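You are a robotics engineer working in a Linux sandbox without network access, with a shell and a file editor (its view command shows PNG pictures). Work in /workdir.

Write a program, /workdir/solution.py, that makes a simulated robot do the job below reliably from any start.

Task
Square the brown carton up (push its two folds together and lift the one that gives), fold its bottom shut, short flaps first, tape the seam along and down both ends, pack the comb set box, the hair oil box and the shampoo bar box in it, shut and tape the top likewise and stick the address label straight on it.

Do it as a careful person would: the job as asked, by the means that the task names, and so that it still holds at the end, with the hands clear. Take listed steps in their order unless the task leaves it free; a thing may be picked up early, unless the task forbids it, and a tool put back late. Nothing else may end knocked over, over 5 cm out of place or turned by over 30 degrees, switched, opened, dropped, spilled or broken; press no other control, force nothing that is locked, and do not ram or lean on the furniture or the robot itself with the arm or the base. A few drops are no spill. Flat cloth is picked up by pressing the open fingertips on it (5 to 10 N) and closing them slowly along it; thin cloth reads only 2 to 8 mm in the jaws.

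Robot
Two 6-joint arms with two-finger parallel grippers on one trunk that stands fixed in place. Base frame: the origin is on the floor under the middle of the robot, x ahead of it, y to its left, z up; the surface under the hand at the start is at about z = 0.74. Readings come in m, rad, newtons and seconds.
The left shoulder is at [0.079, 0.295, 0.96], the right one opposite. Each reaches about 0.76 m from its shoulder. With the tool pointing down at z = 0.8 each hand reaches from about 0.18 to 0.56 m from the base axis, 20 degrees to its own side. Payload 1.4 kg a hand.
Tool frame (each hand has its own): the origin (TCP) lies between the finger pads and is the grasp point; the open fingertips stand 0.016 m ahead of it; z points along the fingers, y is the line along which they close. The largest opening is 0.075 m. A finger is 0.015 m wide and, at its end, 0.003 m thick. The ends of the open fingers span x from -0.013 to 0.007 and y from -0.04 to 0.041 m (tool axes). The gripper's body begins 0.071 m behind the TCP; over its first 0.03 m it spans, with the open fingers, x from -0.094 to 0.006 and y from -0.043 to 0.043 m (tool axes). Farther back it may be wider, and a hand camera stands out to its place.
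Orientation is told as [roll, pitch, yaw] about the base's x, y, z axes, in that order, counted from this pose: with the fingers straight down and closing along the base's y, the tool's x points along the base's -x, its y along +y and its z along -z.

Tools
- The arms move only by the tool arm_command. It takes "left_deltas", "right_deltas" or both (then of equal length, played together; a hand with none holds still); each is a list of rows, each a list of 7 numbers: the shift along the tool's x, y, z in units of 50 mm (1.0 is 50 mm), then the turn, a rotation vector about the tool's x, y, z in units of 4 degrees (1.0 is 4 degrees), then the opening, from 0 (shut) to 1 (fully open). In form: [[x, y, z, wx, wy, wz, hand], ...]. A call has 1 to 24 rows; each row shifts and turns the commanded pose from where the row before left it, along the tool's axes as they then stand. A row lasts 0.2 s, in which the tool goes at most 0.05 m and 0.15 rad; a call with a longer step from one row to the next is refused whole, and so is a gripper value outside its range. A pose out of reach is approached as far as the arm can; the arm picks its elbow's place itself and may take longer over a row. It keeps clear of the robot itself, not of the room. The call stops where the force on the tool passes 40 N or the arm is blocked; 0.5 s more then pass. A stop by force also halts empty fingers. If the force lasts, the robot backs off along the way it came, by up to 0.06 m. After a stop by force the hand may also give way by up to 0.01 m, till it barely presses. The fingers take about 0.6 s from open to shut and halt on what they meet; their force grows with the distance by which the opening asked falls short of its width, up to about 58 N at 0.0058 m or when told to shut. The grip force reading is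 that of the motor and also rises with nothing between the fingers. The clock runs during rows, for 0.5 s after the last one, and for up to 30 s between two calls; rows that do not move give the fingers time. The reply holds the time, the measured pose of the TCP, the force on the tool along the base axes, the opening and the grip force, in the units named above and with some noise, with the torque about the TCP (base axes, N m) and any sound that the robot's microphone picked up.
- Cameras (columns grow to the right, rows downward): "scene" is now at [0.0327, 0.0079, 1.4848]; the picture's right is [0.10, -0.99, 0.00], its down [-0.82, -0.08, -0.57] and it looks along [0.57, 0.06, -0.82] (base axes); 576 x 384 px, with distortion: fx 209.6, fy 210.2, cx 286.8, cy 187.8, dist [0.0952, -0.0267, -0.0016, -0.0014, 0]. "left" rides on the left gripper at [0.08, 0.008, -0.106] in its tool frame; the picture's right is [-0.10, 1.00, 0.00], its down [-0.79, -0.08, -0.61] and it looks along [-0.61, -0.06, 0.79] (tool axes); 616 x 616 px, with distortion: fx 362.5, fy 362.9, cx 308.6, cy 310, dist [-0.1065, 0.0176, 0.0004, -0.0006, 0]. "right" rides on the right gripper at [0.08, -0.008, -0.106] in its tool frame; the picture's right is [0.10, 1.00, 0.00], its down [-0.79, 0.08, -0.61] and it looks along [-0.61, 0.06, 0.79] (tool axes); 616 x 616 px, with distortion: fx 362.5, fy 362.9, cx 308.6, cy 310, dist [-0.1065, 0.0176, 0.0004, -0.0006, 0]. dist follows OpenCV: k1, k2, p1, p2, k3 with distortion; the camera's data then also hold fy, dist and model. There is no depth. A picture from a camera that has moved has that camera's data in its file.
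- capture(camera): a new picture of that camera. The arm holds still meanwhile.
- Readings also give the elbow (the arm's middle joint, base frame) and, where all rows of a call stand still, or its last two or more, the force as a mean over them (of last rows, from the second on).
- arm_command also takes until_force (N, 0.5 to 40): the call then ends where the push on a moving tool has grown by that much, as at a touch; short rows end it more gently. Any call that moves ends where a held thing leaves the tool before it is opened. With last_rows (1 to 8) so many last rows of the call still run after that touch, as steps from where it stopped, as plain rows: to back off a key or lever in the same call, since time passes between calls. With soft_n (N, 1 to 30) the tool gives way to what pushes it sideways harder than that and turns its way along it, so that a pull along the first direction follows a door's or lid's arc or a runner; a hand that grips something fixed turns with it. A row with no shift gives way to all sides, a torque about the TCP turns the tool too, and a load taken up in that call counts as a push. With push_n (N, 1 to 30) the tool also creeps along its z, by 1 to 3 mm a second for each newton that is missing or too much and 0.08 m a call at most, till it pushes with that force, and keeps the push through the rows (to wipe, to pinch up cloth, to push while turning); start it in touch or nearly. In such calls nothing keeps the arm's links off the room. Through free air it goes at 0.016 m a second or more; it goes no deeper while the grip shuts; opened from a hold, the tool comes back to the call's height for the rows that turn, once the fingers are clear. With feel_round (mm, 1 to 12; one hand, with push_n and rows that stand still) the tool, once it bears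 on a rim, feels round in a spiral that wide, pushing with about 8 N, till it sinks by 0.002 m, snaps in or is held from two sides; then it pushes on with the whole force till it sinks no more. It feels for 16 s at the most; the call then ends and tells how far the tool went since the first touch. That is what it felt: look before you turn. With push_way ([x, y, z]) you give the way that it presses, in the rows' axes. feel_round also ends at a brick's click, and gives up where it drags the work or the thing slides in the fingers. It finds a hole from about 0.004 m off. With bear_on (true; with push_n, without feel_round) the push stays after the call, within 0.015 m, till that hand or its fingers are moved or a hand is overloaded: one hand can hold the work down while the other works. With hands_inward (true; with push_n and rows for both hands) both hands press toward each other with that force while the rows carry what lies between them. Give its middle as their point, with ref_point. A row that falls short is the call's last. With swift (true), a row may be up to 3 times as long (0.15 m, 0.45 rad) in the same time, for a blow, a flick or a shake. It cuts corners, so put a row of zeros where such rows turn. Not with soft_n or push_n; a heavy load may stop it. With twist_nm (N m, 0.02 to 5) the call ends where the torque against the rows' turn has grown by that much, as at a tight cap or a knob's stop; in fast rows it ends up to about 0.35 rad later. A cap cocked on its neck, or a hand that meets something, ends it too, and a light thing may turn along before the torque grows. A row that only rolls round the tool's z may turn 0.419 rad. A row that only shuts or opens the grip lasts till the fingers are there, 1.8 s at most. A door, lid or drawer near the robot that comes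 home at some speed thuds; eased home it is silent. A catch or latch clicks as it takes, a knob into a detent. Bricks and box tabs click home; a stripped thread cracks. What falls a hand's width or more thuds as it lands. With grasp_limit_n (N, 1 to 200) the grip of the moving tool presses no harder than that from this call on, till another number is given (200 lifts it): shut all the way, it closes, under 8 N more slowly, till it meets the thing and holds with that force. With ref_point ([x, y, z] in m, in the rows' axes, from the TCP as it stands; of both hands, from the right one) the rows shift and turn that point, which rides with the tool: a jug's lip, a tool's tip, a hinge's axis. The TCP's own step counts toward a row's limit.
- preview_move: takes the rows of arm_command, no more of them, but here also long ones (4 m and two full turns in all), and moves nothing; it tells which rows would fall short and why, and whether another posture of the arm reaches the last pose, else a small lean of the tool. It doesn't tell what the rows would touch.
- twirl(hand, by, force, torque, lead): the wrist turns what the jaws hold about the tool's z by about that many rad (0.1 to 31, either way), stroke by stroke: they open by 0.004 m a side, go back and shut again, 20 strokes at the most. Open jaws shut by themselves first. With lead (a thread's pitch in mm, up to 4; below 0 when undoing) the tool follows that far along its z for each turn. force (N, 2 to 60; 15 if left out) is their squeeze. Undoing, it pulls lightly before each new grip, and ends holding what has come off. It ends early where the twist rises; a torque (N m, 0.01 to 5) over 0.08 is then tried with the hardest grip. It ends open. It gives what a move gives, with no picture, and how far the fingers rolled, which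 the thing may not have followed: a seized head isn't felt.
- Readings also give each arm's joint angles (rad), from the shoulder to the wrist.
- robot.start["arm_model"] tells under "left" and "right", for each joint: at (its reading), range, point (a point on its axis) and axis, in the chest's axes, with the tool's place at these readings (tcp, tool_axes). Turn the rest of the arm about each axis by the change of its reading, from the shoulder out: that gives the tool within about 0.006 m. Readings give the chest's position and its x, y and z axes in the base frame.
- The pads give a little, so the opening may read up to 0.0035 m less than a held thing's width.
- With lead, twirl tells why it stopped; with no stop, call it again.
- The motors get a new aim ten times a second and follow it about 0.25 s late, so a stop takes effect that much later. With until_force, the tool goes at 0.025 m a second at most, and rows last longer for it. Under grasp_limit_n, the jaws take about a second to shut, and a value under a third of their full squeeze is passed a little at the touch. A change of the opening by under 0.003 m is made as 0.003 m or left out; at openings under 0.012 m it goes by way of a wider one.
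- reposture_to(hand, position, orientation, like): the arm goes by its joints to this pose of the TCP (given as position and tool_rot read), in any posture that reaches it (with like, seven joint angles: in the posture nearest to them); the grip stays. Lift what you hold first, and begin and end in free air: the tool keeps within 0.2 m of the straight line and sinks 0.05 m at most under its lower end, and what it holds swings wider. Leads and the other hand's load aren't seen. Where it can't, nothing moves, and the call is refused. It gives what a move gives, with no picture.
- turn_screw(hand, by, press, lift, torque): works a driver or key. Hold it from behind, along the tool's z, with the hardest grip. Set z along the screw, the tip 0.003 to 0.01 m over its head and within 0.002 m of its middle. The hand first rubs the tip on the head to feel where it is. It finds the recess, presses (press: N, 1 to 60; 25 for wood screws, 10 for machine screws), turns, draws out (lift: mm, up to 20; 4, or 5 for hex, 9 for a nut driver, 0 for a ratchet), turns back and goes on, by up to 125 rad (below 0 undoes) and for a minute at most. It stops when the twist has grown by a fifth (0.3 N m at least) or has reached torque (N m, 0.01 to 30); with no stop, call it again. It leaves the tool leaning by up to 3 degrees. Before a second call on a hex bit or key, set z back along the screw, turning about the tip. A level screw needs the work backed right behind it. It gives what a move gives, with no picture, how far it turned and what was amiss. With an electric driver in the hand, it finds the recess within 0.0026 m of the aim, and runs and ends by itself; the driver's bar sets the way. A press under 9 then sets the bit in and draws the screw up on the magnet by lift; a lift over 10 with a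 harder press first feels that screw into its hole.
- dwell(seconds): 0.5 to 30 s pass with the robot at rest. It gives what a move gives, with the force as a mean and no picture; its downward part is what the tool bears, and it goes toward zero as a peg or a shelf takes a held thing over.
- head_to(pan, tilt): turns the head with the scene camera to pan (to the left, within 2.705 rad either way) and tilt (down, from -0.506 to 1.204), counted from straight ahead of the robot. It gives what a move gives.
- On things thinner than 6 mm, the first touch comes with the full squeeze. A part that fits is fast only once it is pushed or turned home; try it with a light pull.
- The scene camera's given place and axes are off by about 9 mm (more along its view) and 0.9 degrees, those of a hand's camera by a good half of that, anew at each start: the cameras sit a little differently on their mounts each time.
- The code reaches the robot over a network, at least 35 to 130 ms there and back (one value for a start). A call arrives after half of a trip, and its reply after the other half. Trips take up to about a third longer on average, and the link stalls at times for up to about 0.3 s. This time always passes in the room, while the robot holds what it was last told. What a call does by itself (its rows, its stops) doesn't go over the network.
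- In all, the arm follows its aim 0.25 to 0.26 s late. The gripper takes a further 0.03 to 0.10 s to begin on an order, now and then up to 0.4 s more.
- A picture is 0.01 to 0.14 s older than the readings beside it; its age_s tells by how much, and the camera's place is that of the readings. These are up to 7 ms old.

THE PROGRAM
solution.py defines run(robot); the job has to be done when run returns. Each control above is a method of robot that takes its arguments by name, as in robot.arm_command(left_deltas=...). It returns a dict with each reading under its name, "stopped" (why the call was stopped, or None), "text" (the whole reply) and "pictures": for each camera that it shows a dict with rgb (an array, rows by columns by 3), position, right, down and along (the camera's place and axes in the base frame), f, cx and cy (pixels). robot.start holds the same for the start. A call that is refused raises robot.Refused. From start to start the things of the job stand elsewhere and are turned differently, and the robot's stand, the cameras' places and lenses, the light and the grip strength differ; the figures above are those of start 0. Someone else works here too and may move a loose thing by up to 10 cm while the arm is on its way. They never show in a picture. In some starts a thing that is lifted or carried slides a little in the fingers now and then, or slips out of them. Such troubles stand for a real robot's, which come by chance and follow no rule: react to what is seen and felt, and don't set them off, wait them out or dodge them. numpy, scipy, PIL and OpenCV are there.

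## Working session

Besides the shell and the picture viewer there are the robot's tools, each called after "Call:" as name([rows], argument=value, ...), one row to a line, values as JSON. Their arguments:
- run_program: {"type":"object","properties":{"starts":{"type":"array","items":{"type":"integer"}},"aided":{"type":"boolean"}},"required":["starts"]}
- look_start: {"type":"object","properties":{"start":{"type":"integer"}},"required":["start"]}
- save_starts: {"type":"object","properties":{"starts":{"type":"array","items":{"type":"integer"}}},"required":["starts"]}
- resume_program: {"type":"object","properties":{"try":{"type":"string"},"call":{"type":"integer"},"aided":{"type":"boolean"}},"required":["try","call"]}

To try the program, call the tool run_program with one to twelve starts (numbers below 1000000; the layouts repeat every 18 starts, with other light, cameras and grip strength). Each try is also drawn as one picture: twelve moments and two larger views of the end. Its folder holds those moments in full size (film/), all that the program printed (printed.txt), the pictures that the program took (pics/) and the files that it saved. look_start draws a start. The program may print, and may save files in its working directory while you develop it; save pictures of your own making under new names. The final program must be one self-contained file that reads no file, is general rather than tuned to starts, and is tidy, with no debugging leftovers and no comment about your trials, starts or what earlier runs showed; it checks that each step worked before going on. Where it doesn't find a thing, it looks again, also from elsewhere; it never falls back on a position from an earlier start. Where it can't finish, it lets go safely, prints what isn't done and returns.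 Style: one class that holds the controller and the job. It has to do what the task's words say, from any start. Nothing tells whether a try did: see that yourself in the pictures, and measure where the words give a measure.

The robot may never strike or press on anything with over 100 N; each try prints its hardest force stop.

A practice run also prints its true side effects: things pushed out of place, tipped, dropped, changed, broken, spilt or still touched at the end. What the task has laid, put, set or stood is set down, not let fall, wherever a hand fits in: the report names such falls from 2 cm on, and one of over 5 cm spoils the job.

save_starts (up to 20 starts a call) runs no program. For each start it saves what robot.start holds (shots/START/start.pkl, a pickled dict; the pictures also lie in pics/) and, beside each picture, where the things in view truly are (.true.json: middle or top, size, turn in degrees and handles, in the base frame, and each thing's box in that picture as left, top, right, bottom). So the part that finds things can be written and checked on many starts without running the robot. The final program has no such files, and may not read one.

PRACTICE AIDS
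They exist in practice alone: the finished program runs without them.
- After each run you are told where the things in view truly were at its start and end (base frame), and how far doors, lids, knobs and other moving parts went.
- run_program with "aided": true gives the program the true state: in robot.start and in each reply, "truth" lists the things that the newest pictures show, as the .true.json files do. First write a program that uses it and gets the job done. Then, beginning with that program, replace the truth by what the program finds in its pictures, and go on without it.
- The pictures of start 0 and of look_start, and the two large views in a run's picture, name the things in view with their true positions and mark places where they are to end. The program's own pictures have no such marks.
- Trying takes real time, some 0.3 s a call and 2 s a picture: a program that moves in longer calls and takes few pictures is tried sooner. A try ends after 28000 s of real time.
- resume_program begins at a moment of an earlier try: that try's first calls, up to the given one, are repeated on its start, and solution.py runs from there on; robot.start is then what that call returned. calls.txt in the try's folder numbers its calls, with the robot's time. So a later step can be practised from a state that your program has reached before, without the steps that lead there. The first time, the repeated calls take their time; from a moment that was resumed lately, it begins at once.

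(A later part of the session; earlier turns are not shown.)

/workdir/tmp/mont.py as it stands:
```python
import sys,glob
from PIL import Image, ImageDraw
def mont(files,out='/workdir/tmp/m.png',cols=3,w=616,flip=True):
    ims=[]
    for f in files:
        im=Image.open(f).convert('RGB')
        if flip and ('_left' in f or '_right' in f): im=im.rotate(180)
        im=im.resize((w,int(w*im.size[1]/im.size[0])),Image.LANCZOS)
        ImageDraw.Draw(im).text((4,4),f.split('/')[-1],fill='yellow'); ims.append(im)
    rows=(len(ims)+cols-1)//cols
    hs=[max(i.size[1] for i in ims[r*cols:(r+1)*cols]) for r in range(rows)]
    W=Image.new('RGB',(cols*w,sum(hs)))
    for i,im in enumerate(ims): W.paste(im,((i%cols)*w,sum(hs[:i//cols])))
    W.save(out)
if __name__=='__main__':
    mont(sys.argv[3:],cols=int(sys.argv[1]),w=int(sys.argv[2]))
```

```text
truly, at the start (base frame, m): comb set box middle [0.343, 0.225, 0.753], turned 102.0 degrees; brown carton inside top [0.446, 0.007, 0.828], turned -99.0 degrees; hair oil box middle [0.425, 0.255, 0.76], turned -90.0 degrees; shampoo bar box middle [0.504, 0.261, 0.756], turned -101.0 degrees; address label middle [0.607, 0.243, 0.815], turned -79.0 degrees; brown carton back bottom flap middle [0.371, -0.153, 0.752], turned to 0.0 degrees (shut 90.0, open 0.0); brown carton front bottom flap middle [0.398, 0.014, 0.742], turned to 0.0 degrees (shut 90.0, open 0.0); brown carton left bottom flap middle [0.407, 0.048, 0.749], turned to 0.0 degrees (shut 90.0, open 0.0); brown carton back wall middle [0.463, -0.168, 0.752], turned to 178.0 degrees (shut 90.0, open 0.0); brown carton left wall middle [0.496, 0.034, 0.749], turned to 2.0 degrees (shut 90.0, open 0.0); brown carton back top flap middle [0.556, -0.183, 0.752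], turned to 0.0 degrees (shut 90.0, open 0.0); brown carton front top flap middle [0.583, -0.016, 0.742], turned to 0.0 degrees (shut 90.0, open 0.0); brown carton left top flap middle [0.585, 0.02, 0.749], turned to 0.0 degrees (shut 90.0, open 0.0); label feeder middle [0.633, 0.248, 0.777], turned -79.0 degrees; red tape gun middle [0.462, -0.373, 0.769], turned 9.0 degrees
truly, at the end (base frame, m): brown carton middle [0.485, -0.009, 0.792], turned -46.0 degrees; address label middle [0.442, -0.05, 0.845], turned -138.0 degrees; brown carton back top flap middle [0.395, -0.104, 0.843], turned to 90.2 degrees (shut 90.0, open 0.0); brown carton back wall middle [0.364, -0.134, 0.792], turned to 92.2 degrees (shut 90.0, open 0.0); brown carton right top flap middle [0.478, -0.129, 0.839], turned to 89.9 degrees (shut 90.0, open 0.0); brown carton left top flap middle [0.371, -0.013, 0.834], turned to 96.9 degrees (shut 90.0, open 0.0); brown carton left wall middle [0.34, 0.017, 0.792], turned to 87.8 degrees (shut 90.0, open 0.0); brown carton front top flap middle [0.454, -0.039, 0.843], turned to 90.1 degrees (shut 90.0, open 0.0); brown carton back bottom flap middle [0.395, -0.104, 0.742], turned to 90.0 degrees (shut 90.0, open 0.0); brown carton right wall middle [0.509, -0.159, 0.792], turned to 87.8 degrees (shut 90.0, open 0.0); red tape gun middle [0.463, -0.376, 0.769], turned 9.0 degrees
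truly, parts that move: brown carton back bottom flap turns from 90 (shut) to 0 (open) degrees: 0 at the start, -11.2 to 90.2 on the way, 90 at the end; brown carton front bottom flap turns from 90 (shut) to 0 (open) degrees: 0 at the start, 0 to 90.7 on the way, 90 at the end; brown carton left bottom flap turns from 90 (shut) to 0 (open) degrees: 0 at the start, -0.3 to 161 on the way, 89.7 at the end; brown carton back wall turns from 90 (shut) to 0 (open) degrees: 178 at the start, 46.3 to 178 on the way, 92.2 at the end; brown carton left wall turns from 90 (shut) to 0 (open) degrees: 2 at the start, 2 to 133.7 on the way, 87.8 at the end; brown carton back top flap turns from 90 (shut) to 0 (open) degrees: 0 at the start, -1.3 to 90.3 on the way, 90.2 at the end; brown carton front top flap turns from 90 (shut) to 0 (open) degrees: 0 at the start, -6.4 to 90.1 on the way, 90.1 at the end; brown carton left top flap turns from 90 (shut) to 0 (open) degrees: 0 at the start, -5.6 to 160.4 on the way, 96.9 at the end
The carton is packed, taped and labelled.

start 229: the program ran to its end; ended at 1475 s after 875 calls; force stops 0; side effects: gift bar was dropped, not set down; shampoo bar box was let fall 6 cm into its place; picture: runs/106_start229/film.png
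truly, at the start (base frame, m): brown carton middle [0.305, -0.059, 0.742], turned -91.0 degrees; comb set box middle [0.201, 0.193, 0.753], turned -96.0 degrees; brown carton inside top [0.26, -0.058, 0.828], turned -91.0 degrees; hair oil box middle [0.281, 0.167, 0.76], turned -84.0 degrees; shampoo bar box middle [0.355, 0.201, 0.756], turned -85.0 degrees; address label middle [0.46, 0.175, 0.815], turned -67.0 degrees; brown carton left wall middle [0.306, -0.024, 0.749], turned to 2.0 degrees (shut 90.0, open 0.0); label feeder middle [0.484, 0.185, 0.777], turned -67.0 degrees; brown carton front top flap middle [0.399, -0.061, 0.742], turned to 0.0 degrees (shut 90.0, open 0.0); brown carton back wall middle [0.301, -0.229, 0.752], turned to 178.0 degrees (shut 90.0, open 0.0); brown carton left top flap middle [0.395, -0.026, 0.749], turned to 0.0 degrees (shut 90.0, open 0.0); brown carton front bottom flap middle [0.211, -0.057, 0.742], turned to 0.0 degrees (shut 90.0, open 0.0); brown carton left bottom flap middle [0.216, -0.022, 0.749], turned to 0.0 degrees (shut 90.0, open 0.0); brown carton back top flap middle [0.395, -0.231, 0.752], turned to 0.0 degrees (shut 90.0, open 0.0); brown carton back bottom flap middle [0.207, -0.227, 0.752], turned to 0.0 degrees (shut 90.0, open 0.0); red tape gun middle [0.331, -0.431, 0.769], turned -1.0 degrees
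truly, at the end (base frame, m): brown carton middle [0.47, -0.158, 0.792], turned -90.0 degrees; comb set box middle [0.439, -0.191, 0.76], turned -94.0 degrees; shampoo bar box middle [0.385, -0.021, 0.779], turned -95.0 degrees; address label middle [0.456, 0.18, 0.815], turned -69.0 degrees; brown carton back top flap middle [0.297, -0.163, 0.886], turned to 1.2 degrees (shut 90.0, open 0.0); brown carton right top flap middle [0.383, -0.282, 0.882], turned to -0.0 degrees (shut 90.0, open 0.0); brown carton back wall middle [0.296, -0.163, 0.792], turned to 92.1 degrees (shut 90.0, open 0.0); brown carton right wall middle [0.383, -0.282, 0.792], turned to 87.9 degrees (shut 90.0, open 0.0); brown carton front top flap middle [0.471, -0.158, 0.886], turned to -1.3 degrees (shut 90.0, open 0.0); brown carton left top flap middle [0.385, -0.081, 0.849], turned to 77.4 degrees (shut 90.0, open 0.0); brown carton right bottom flap middle [0.382, -0.239, 0.746], turned to 89.9 degrees (shut 90.0, open 0.0); red tape gun middle [0.332, -0.443, 0.769], turned 3.0 degrees; label feeder middle [0.48, 0.189, 0.777], turned -69.0 degrees; brown carton front bottom flap middle [0.427, -0.158, 0.742], turned to 90.1 degrees (shut 90.0, open 0.0); brown carton left wall middle [0.383, -0.039, 0.792], turned to 87.9 degrees (shut 90.0, open 0.0)
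truly, parts that move: brown carton left wall turns from 90 (shut) to 0 (open) degrees: 2 at the start, 2 to 135 on the way, 87.9 at the end; brown carton front top flap turns from 90 (shut) to 0 (open) degrees: 0 at the start, -7.5 to 2.4 on the way, -1.3 at the end; brown carton back wall turns from 90 (shut) to 0 (open) degrees: 178 at the start, 45 to 178 on the way, 92.1 at the end; brown carton left top flap turns from 90 (shut) to 0 (open) degrees: 0 at the start, 0 to 140.8 on the way, 77.4 at the end; brown carton front bottom flap turns from 90 (shut) to 0 (open) degrees: 0 at the start, 0 to 90.6 on the way, 90.1 at the end; brown carton left bottom flap turns from 90 (shut) to 0 (open) degrees: 0 at the start, 0 to 160.9 on the way, 89.9 at the end; brown carton back top flap turns from 90 (shut) to 0 (open) degrees: 0 at the start, -0.6 to 2.3 on the way, 1.2 at the end; brown carton back bottom flap turns from 90 (shut) to 0 (open) degrees: 0 at the start, -10.9 to 90.4 on the way, 90.1 at the end
Trouble in trying to pack the shampoo bar box: the arms were stopped (left hand out of reach, approached as far as the arm can: row 1 (row 1: the arm can't take that pose from this posture).
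Trouble in trying to pack the shampoo bar box: there is no room for it.
Trouble in trying to pack the shampoo bar box: the carton is not between the hands.
Trouble in trying to pack the shampoo bar box: the carton is not between the hands.
Trouble in trying to pack the shampoo bar box: the carton is not between the hands.
Giving up: could not pack the shampoo bar box.
Not done: pack the shampoo bar box; fold its top shut; tape its top; put the gun back; stick the label on straight.

start 230: the program ran to its end; ended at 1696 s after 1145 calls; force stops 0; side effects: none; picture: runs/106_start230/film.png
truly, at the start (base frame, m): brown carton middle [0.488, -0.066, 0.742], turned -111.0 degrees; comb set box middle [0.34, 0.193, 0.753], turned -78.0 degrees; brown carton inside top [0.446, -0.05, 0.828], turned -111.0 degrees; hair oil box middle [0.445, 0.19, 0.76], turned -89.0 degrees; shampoo bar box middle [0.515, 0.263, 0.756], turned -86.0 degrees; address label middle [0.614, 0.204, 0.815], turned -83.0 degrees; brown carton back bottom flap middle [0.34, -0.191, 0.752], turned to 0.0 degrees (shut 90.0, open 0.0); brown carton front bottom flap middle [0.4, -0.033, 0.742], turned to 0.0 degrees (shut 90.0, open 0.0); brown carton left bottom flap middle [0.417, -0.001, 0.749], turned to 0.0 degrees (shut 90.0, open 0.0); brown carton back wall middle [0.427, -0.225, 0.752], turned to 178.0 degrees (shut 90.0, open 0.0); brown carton left wall middle [0.501, -0.033, 0.749], turned to 2.0 degrees (shut 90.0, open 0.0); brown carton back top flap middle [0.515, -0.258, 0.752], turned to 0.0 degrees (shut 90.0, open 0.0); brown carton front top flap middle [0.576, -0.1, 0.742], turned to 0.0 degrees (shut 90.0, open 0.0); brown carton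 left top flap middle [0.585, -0.065, 0.749], turned to 0.0 degrees (shut 90.0, open 0.0); label feeder middle [0.639, 0.207, 0.777], turned -83.0 degrees; red tape gun middle [0.455, -0.461, 0.769], turned 10.0 degrees
truly, at the end (base frame, m): brown carton middle [0.472, -0.014, 0.792], turned -41.0 degrees; address label middle [0.437, -0.058, 0.845], turned -132.0 degrees; brown carton back top flap middle [0.392, -0.117, 0.843], turned to 90.2 degrees (shut 90.0, open 0.0); brown carton back wall middle [0.363, -0.149, 0.792], turned to 92.3 degrees (shut 90.0, open 0.0); brown carton left top flap middle [0.359, -0.029, 0.834], turned to 96.2 degrees (shut 90.0, open 0.0); brown carton right top flap middle [0.476, -0.135, 0.839], turned to 89.9 degrees (shut 90.0, open 0.0); brown carton front top flap middle [0.444, -0.047, 0.843], turned to 90.1 degrees (shut 90.0, open 0.0); brown carton back bottom flap middle [0.392, -0.117, 0.742], turned to 90.0 degrees (shut 90.0, open 0.0); brown carton left wall middle [0.326, -0.002, 0.792], turned to 87.7 degrees (shut 90.0, open 0.0); brown carton right wall middle [0.51, -0.162, 0.792], turned to 87.7 degrees (shut 90.0, open 0.0); red tape gun middle [0.461, -0.464, 0.769], turned 10.0 degrees
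truly, parts that move: brown carton back bottom flap turns from 90 (shut) to 0 (open) degrees: 0 at the start, -11.5 to 90.3 on the way, 90 at the end; brown carton front bottom flap turns from 90 (shut) to 0 (open) degrees: 0 at the start, 0 to 90.6 on the way, 90 at the end; brown carton left bottom flap turns from 90 (shut) to 0 (open) degrees: 0 at the start, -0.4 to 160.9 on the way, 89.7 at the end; brown carton back wall turns from 90 (shut) to 0 (open) degrees: 178 at the start, 46.8 to 178 on the way, 92.3 at the end; brown carton left wall turns from 90 (shut) to 0 (open) degrees: 2 at the start, 2 to 133.2 on the way, 87.7 at the end; brown carton back top flap turns from 90 (shut) to 0 (open) degrees: 0 at the start, -0.3 to 90.3 on the way, 90.2 at the end; brown carton front top flap turns from 90 (shut) to 0 (open) degrees: 0 at the start, -6.3 to 90.1 on the way, 90.1 at the end; brown carton left top flap turns from 90 (shut) to 0 (open) degrees: 0 at the start, -0.8 to 159.3 on the way, 96.2 at the end
Trouble in trying to fold the short flaps: the arms were stopped (left hand out of reach, approached as far as the arm can: row 1 (row 1: the arm can't take that pose from this posture).
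Trouble in trying to tape the seam: the gun's roller is off its way.
The carton is packed, taped and labelled.

start 231: the program ran to its end; ended at 1716 s after 1111 calls; force stops 0; side effects: none; picture: runs/106_start231/film.png
truly, at the start (base frame, m): brown carton middle [0.347, 0.016, 0.742], turned -80.0 degrees; comb set box middle [0.25, 0.243, 0.753], turned -84.0 degrees; brown carton inside top [0.303, 0.008, 0.828], turned -80.0 degrees; hair oil box middle [0.327, 0.26, 0.76], turned -97.0 degrees; shampoo bar box middle [0.41, 0.23, 0.756], turned -99.0 degrees; address label middle [0.51, 0.25, 0.815], turned -90.0 degrees; brown carton front bottom flap middle [0.254, 0.0, 0.742], turned to 0.0 degrees (shut 90.0, open 0.0); brown carton left bottom flap middle [0.252, 0.035, 0.749], turned to 0.0 degrees (shut 90.0, open 0.0); brown carton left wall middle [0.341, 0.051, 0.749], turned to 2.0 degrees (shut 90.0, open 0.0); brown carton back bottom flap middle [0.283, -0.167, 0.752], turned to 0.0 degrees (shut 90.0, open 0.0); brown carton back wall middle [0.376, -0.151, 0.752], turned to 178.0 degrees (shut 90.0, open 0.0); brown carton left top flap middle [0.429, 0.066, 0.749], turned to 0.0 degrees (shut 90.0, open 0.0); brown carton front top flap middle [0.439, 0.032, 0.742], turned to 0.0 degrees (shut 90.0, open 0.0); brown carton back top flap middle [0.468, -0.135, 0.752], turned to 0.0 degrees (shut 90.0, open 0.0); label feeder middle [0.536, 0.25, 0.777], turned -90.0 degrees; red tape gun middle [0.382, -0.348, 0.769], turned -3.0 degrees
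truly, at the end (base frame, m): brown carton middle [0.47, 0.021, 0.792], turned -38.0 degrees; address label middle [0.446, -0.028, 0.845], turned -129.0 degrees; brown carton back top flap middle [0.395, -0.086, 0.843], turned to 90.2 degrees (shut 90.0, open 0.0); brown carton back wall middle [0.369, -0.12, 0.792], turned to 92.2 degrees (shut 90.0, open 0.0); red tape gun middle [0.378, -0.349, 0.769], turned -3.0 degrees; brown carton left top flap middle [0.358, 0.0, 0.836], turned to 94.3 degrees (shut 90.0, open 0.0); brown carton left wall middle [0.323, 0.025, 0.792], turned to 87.8 degrees (shut 90.0, open 0.0); brown carton right top flap middle [0.481, -0.099, 0.839], turned to 90.0 degrees (shut 90.0, open 0.0); brown carton front top flap middle [0.444, -0.013, 0.843], turned to 90.2 degrees (shut 90.0, open 0.0); brown carton back bottom flap middle [0.395, -0.086, 0.742], turned to 90.0 degrees (shut 90.0, open 0.0); brown carton right wall middle [0.516, -0.125, 0.792], turned to 87.8 degrees (shut 90.0, open 0.0); label feeder middle [0.535, 0.251, 0.777], turned -91.0 degrees
truly, parts that move: brown carton front bottom flap turns from 90 (shut) to 0 (open) degrees: 0 at the start, 0 to 90.5 on the way, 90.1 at the end; brown carton left bottom flap turns from 90 (shut) to 0 (open) degrees: 0 at the start, -0.2 to 160 on the way, 89.7 at the end; brown carton left wall turns from 90 (shut) to 0 (open) degrees: 2 at the start, 2 to 133.7 on the way, 87.8 at the end; brown carton back bottom flap turns from 90 (shut) to 0 (open) degrees: 0 at the start, -10.1 to 90.4 on the way, 90 at the end; brown carton back wall turns from 90 (shut) to 0 (open) degrees: 178 at the start, 46.3 to 178 on the way, 92.2 at the end; brown carton left top flap turns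 from 90 (shut) to 0 (open) degrees: 0 at the start, -1.3 to 158.6 on the way, 94.3 at the end; brown carton front top flap turns from 90 (shut) to 0 (open) degrees: 0 at the start, -1.1 to 90.3 on the way, 90.2 at the end; brown carton back top flap turns from 90 (shut) to 0 (open) degrees: 0 at the start, 0 to 90.3 on the way, 90.2 at the end
Trouble in trying to bend the left flap: the left flap jams.
Trouble in trying to tape the seam: the arms were stopped (stopped in row 5 (right hand): the held thing left the tool).
The carton is packed, taped and labelled.

start 232: the program ran to its end; ended at 1475 s after 959 calls; force stops 0; side effects: none; picture: runs/106_start232/film.png
truly, at the start (base frame, m): brown carton middle [0.432, -0.041, 0.742], turned -82.0 degrees; comb set box middle [0.303, 0.173, 0.753], turned -93.0 degrees; brown carton inside top [0.388, -0.047, 0.828], turned -82.0 degrees; hair oil box middle [0.414, 0.127, 0.76], turned -5.0 degrees; shampoo bar box middle [0.444, 0.215, 0.756], turned 123.0 degrees; address label middle [0.563, 0.178, 0.815], turned -93.0 degrees; brown carton front bottom flap middle [0.339, -0.054, 0.742], turned to 0.0 degrees (shut 90.0, open 0.0); brown carton left bottom flap middle [0.339, -0.018, 0.749], turned to 0.0 degrees (shut 90.0, open 0.0); brown carton back bottom flap middle [0.362, -0.222, 0.752], turned to 0.0 degrees (shut 90.0, open 0.0); brown carton left wall middle [0.428, -0.006, 0.749], turned to 2.0 degrees (shut 90.0, open 0.0); brown carton back wall middle [0.455, -0.21, 0.752], turned to 178.0 degrees (shut 90.0, open 0.0); brown carton front top flap middle [0.525, -0.029, 0.742], turned to 0.0 degrees (shut 90.0, open 0.0); brown carton left top flap middle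 [0.517, 0.005, 0.749], turned to 0.0 degrees (shut 90.0, open 0.0); brown carton back top flap middle [0.548, -0.197, 0.752], turned to 0.0 degrees (shut 90.0, open 0.0); label feeder middle [0.589, 0.177, 0.777], turned -93.0 degrees; red tape gun middle [0.447, -0.447, 0.769], turned -11.0 degrees
truly, at the end (base frame, m): brown carton middle [0.473, -0.008, 0.792], turned -42.0 degrees; address label middle [0.439, -0.05, 0.845], turned -133.0 degrees; brown carton back top flap middle [0.391, -0.11, 0.843], turned to 90.2 degrees (shut 90.0, open 0.0); brown carton back wall middle [0.363, -0.142, 0.792], turned to 92.3 degrees (shut 90.0, open 0.0); brown carton left top flap middle [0.36, -0.021, 0.834], turned to 97.0 degrees (shut 90.0, open 0.0); brown carton right top flap middle [0.476, -0.128, 0.839], turned to 89.9 degrees (shut 90.0, open 0.0); brown carton left wall middle [0.327, 0.006, 0.792], turned to 87.7 degrees (shut 90.0, open 0.0); brown carton front top flap middle [0.444, -0.04, 0.843], turned to 90.2 degrees (shut 90.0, open 0.0); brown carton back bottom flap middle [0.391, -0.11, 0.742], turned to 90.0 degrees (shut 90.0, open 0.0); brown carton right wall middle [0.509, -0.156, 0.792], turned to 87.7 degrees (shut 90.0, open 0.0); red tape gun middle [0.443, -0.448, 0.769], turned -12.0 degrees
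truly, parts that move: brown carton front bottom flap turns from 90 (shut) to 0 (open) degrees: 0 at the start, 0 to 90.7 on the way, 90 at the end; brown carton left bottom flap turns from 90 (shut) to 0 (open) degrees: 0 at the start, -1.2 to 161.5 on the way, 89.7 at the end; brown carton back bottom flap turns from 90 (shut) to 0 (open) degrees: 0 at the start, -10.4 to 90.4 on the way, 90 at the end; brown carton left wall turns from 90 (shut) to 0 (open) degrees: 2 at the start, 2 to 134.3 on the way, 87.7 at the end; brown carton back wall turns from 90 (shut) to 0 (open) degrees: 178 at the start, 45.7 to 178 on the way, 92.3 at the end; brown carton front top flap turns from 90 (shut) to 0 (open) degrees: 0 at the start, -5.8 to 90.2 on the way, 90.2 at the end; brown carton left top flap turns from 90 (shut) to 0 (open) degrees: 0 at the start, -0.2 to 160.2 on the way, 97 at the end; brown carton back top flap turns from 90 (shut) to 0 (open) degrees: 0 at the start, -0.7 to 90.3 on the way, 90.2 at the end
The carton is packed, taped and labelled.

start 233: the program ran to its end; ended at 2174 s after 1284 calls; force stops 1, the hardest at 40 N; side effects: post label is still touched; picture: runs/106_start233/film.png
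truly, at the start (base frame, m): brown carton middle [0.388, -0.263, 0.742], turned -122.0 degrees; comb set box middle [0.536, 0.074, 0.753], turned -146.0 degrees; brown carton inside top [0.351, -0.239, 0.828], turned -122.0 degrees; hair oil box middle [0.519, -0.074, 0.76], turned -131.0 degrees; shampoo bar box middle [0.552, -0.155, 0.756], turned -151.0 degrees; address label middle [0.675, -0.161, 0.815], turned -138.0 degrees; brown carton front bottom flap middle [0.309, -0.213, 0.742], turned to 0.0 degrees (shut 90.0, open 0.0); brown carton left bottom flap middle [0.331, -0.185, 0.749], turned to 0.0 degrees (shut 90.0, open 0.0); brown carton left wall middle [0.407, -0.233, 0.749], turned to 2.0 degrees (shut 90.0, open 0.0); brown carton back bottom flap middle [0.218, -0.356, 0.752], turned to 0.0 degrees (shut 90.0, open 0.0); brown carton back wall middle [0.297, -0.407, 0.752], turned to 178.0 degrees (shut 90.0, open 0.0); brown carton front top flap middle [0.468, -0.313, 0.742], turned to 0.0 degrees (shut 90.0, open 0.0); brown carton left top flap middle [0.483, -0.282, 0.749], turned to 0.0 degrees (shut 90.0, open 0.0); brown carton back top flap middle [0.377, -0.457, 0.752], turned to 0.0 degrees (shut 90.0, open 0.0); red tape gun middle [0.113, -0.566, 0.769], turned -34.0 degrees; label feeder middle [0.692, -0.18, 0.777], turned -138.0 degrees
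truly, at the end (base frame, m): brown carton middle [0.43, -0.14, 0.792], turned -56.0 degrees; address label middle [0.226, 0.188, 1.0], turned 26.0 degrees; brown carton back top flap middle [0.326, -0.218, 0.843], turned to 90.3 degrees (shut 90.0, open 0.0); brown carton back wall middle [0.29, -0.243, 0.792], turned to 92.3 degrees (shut 90.0, open 0.0); brown carton right top flap middle [0.403, -0.257, 0.839], turned to 90.0 degrees (shut 90.0, open 0.0); brown carton left top flap middle [0.317, -0.125, 0.834], turned to 96.9 degrees (shut 90.0, open 0.0); brown carton front top flap middle [0.395, -0.164, 0.843], turned to 89.9 degrees (shut 90.0, open 0.0); brown carton right wall middle [0.429, -0.292, 0.792], turned to 87.7 degrees (shut 90.0, open 0.0); brown carton left wall middle [0.292, -0.09, 0.792], turned to 87.7 degrees (shut 90.0, open 0.0); brown carton front bottom flap middle [0.395, -0.164, 0.742], turned to 90.0 degrees (shut 90.0, open 0.0); red tape gun middle [0.12, -0.568, 0.769], turned -34.0 degrees
truly, parts that move: brown carton front bottom flap turns from 90 (shut) to 0 (open) degrees: 0 at the start, -5.4 to 90.6 on the way, 90 at the end; brown carton left bottom flap turns from 90 (shut) to 0 (open) degrees: 0 at the start, 0 to 162.3 on the way, 89.7 at the end; brown carton left wall turns from 90 (shut) to 0 (open) degrees: 2 at the start, 2 to 133.9 on the way, 87.7 at the end; brown carton back bottom flap turns from 90 (shut) to 0 (open) degrees: 0 at the start, -11.8 to 90.4 on the way, 90 at the end; brown carton back wall turns from 90 (shut) to 0 (open) degrees: 178 at the start, 46.1 to 178 on the way, 92.3 at the end; brown carton front top flap turns from 90 (shut) to 0 (open) degrees: 0 at the start, -1.7 to 89.9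 on the way, 89.9 at the end; brown carton left top flap turns from 90 (shut) to 0 (open) degrees: 0 at the start, -1.3 to 160.2 on the way, 96.9 at the end; brown carton back top flap turns from 90 (shut) to 0 (open) degrees: 0 at the start, 0 to 90.3 on the way, 90.3 at the end
Trouble in trying to bend the right flap: the right flap jams.
Trouble in trying to stick the label on: the arms were stopped (stopped in row 1 (left hand): the force on the tool passed its limit at 40 N (the readings are from after the stop)).
Trouble in trying to stick the label on: the label is not to be found.
Trouble in trying to stick the label on: the label is not to be found.
Trouble in trying to stick the label on: the label is not to be found.
Trouble in trying to stick the label on: the label is not to be found.
Trouble in trying to stick the label on: the label is not to be found.
Giving up: could not stick the label on.
Not done: stick the label on straight.
```

```bash
cd /workdir; cp -r src old/src_106; cp solution.py old/solution_106.py; ls runs/106_start226 runs/106_start226/film; ls runs/106_start226/pics | wc -l; cut -c1-200 runs/106_start226/calls.txt | sed -n '60,200p' | awk 'NR%1==0' | cut -c1-110 | head -150; cat v.sh
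```

```text
runs/106_start226:
calls.txt
film
film.png
pics
printed.txt
solution.py

runs/106_start226/film:
00_0s.png
01_36s.png
02_94s.png
03_137s.png
04_230s.png
05_329s.png
06_457s.png
07_555s.png
08_613s.png
09_722s.png
10_819s.png
11_872s.png
234
60 58.1 s capture
61 58.5 s capture
62 89.8 s arm_command
63 92.8 s arm_command
64 94.0 s dwell
65 94.2 s capture
66 94.3 s capture
67 94.5 s capture
68 98.7 s arm_command
69 100.0 s dwell
70 100.1 s capture
71 100.3 s capture
72 100.4 s capture
73 101.5 s arm_command
74 102.3 s arm_command
75 103.1 s arm_command
76 103.9 s arm_command
77 104.8 s arm_command
78 106.0 s arm_command
79 106.8 s arm_command
80 107.6 s arm_command
81 108.5 s arm_command
82 109.3 s arm_command
83 110.3 s arm_command
84 111.3 s arm_command
85 113.0 s arm_command
86 115.5 s arm_command
87 116.5 s arm_command
88 117.8 s arm_command
89 118.6 s arm_command
90 119.7 s arm_command
91 120.9 s arm_command
92 122.1 s arm_command
93 127.6 s arm_command
94 129.0 s arm_command
95 130.2 s dwell
96 130.3 s capture
97 130.4 s capture
98 130.6 s capture
99 132.3 s arm_command
100 135.8 s arm_command
101 137.0 s dwell
102 137.1 s capture
103 137.3 s capture
104 137.4 s capture
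105 171.2 s arm_command
106 173.8 s arm_command
107 175.0 s dwell
108 175.2 s capture
109 175.3 s capture
110 175.4 s capture
111 176.8 s arm_command
112 177.6 s arm_command
113 178.5 s arm_command
114 179.3 s arm_command
115 180.1 s arm_command
116 182.0 s arm_command
117 185.6 s arm_command
118 187.5 s arm_command
119 191.4 s arm_command
120 194.4 s arm_command
121 195.7 s dwell
122 195.8 s capture
123 195.9 s capture
124 196.1 s capture
125 213.7 s arm_command
126 217.1 s arm_command
127 218.4 s dwell
128 218.5 s capture
129 218.6 s capture
130 218.8 s capture
131 220.1 s arm_command
132 221.0 s arm_command
133 221.8 s arm_command
134 222.6 s arm_command
135 223.5 s arm_command
136 225.5 s arm_command
137 227.0 s arm_command
138 227.8 s arm_command
139 228.6 s arm_command
140 229.5 s arm_command
141 230.3 s arm_command
142 231.3 s arm_command
143 233.2 s arm_command
144 234.6 s arm_command
145 239.5 s arm_command
146 241.7 s arm_command
147 242.9 s arm_command
148 245.6 s arm_command
149 261.2 s dwell
150 265.0 s arm_command
151 268.7 s arm_command
152 275.1 s arm_command
153 277.9 s arm_command
154 279.1 s dwell
155 279.2 s capture
156 279.4 s capture
157 279.5 s capture
158 305.9 s arm_command
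159 308.7 s arm_command
160 309.9 s dwell
161 310.1 s capture
162 310.2 s capture
163 310.4 s capture
164 311.8 s arm_command
165 312.6 s arm_command
166 313.5 s arm_command
167 314.3 s arm_command
168 315.1 s arm_command
169 317.0 s arm_command
170 319.2 s arm_command
171 321.0 s arm_command
172 324.6 s arm_command
173 327.7 s arm_command
174 329.0 s dwell
175 329.1 s capture
176 329.2 s capture
177 329.4 s capture
178 359.2 s arm_command
179 362.6 s arm_command
180 363.9 s dwell
181 364.0 s capture
182 364.1 s capture
183 364.3 s capture
184 365.6 s arm_command
185 366.4 s arm_command
186 367.2 s arm_command
187 368.1 s arm_command
188 368.9 s arm_command
189 370.9 s arm_command
190 372.4 s arm_command
191 373.2 s arm_command
192 374.0 s arm_command
193 374.9 s arm_command
194 375.7 s arm_command
195 376.7 s arm_command
196 378.6 s arm_command
197 380.0 s arm_command
198 384.9 s arm_command
199 387.3 s arm_command
200 388.5 s arm_command
#!/bin/bash
# v.sh cols width items...  ; item = pic number (14), fN = film moment, 'hands' = all hand pics, 'scenes'; RUN=dir to choose the run
d=${RUN:-$(ls -d /workdir/runs/* | tail -1)}; c=$1; w=$2; shift 2; rm -f /workdir/tmp/m.png; fs=()
for i in "$@"; do
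 case $i in
  f*) fs+=($d/film/$(printf %02d ${i#f})_*.png);;
  p*) fs+=($(ls $d/pics/*.png | grep -v /000_ | sort -t/ -k1,1V | sort -V | sed -n "${i#p}p"));;
  hands) fs+=($(ls $d/pics/*_left.png $d/pics/*_right.png 2>/dev/null| grep -v /000_));;
  scenes) fs+=($(ls $d/pics/*_scene.png | grep -v /000_));;
  *) fs+=($(ls $d/pics/$(printf %03d $i)_*.png));;
 esac
done
python3 /workdir/tmp/mont.py $c $w "${fs[@]}"
```

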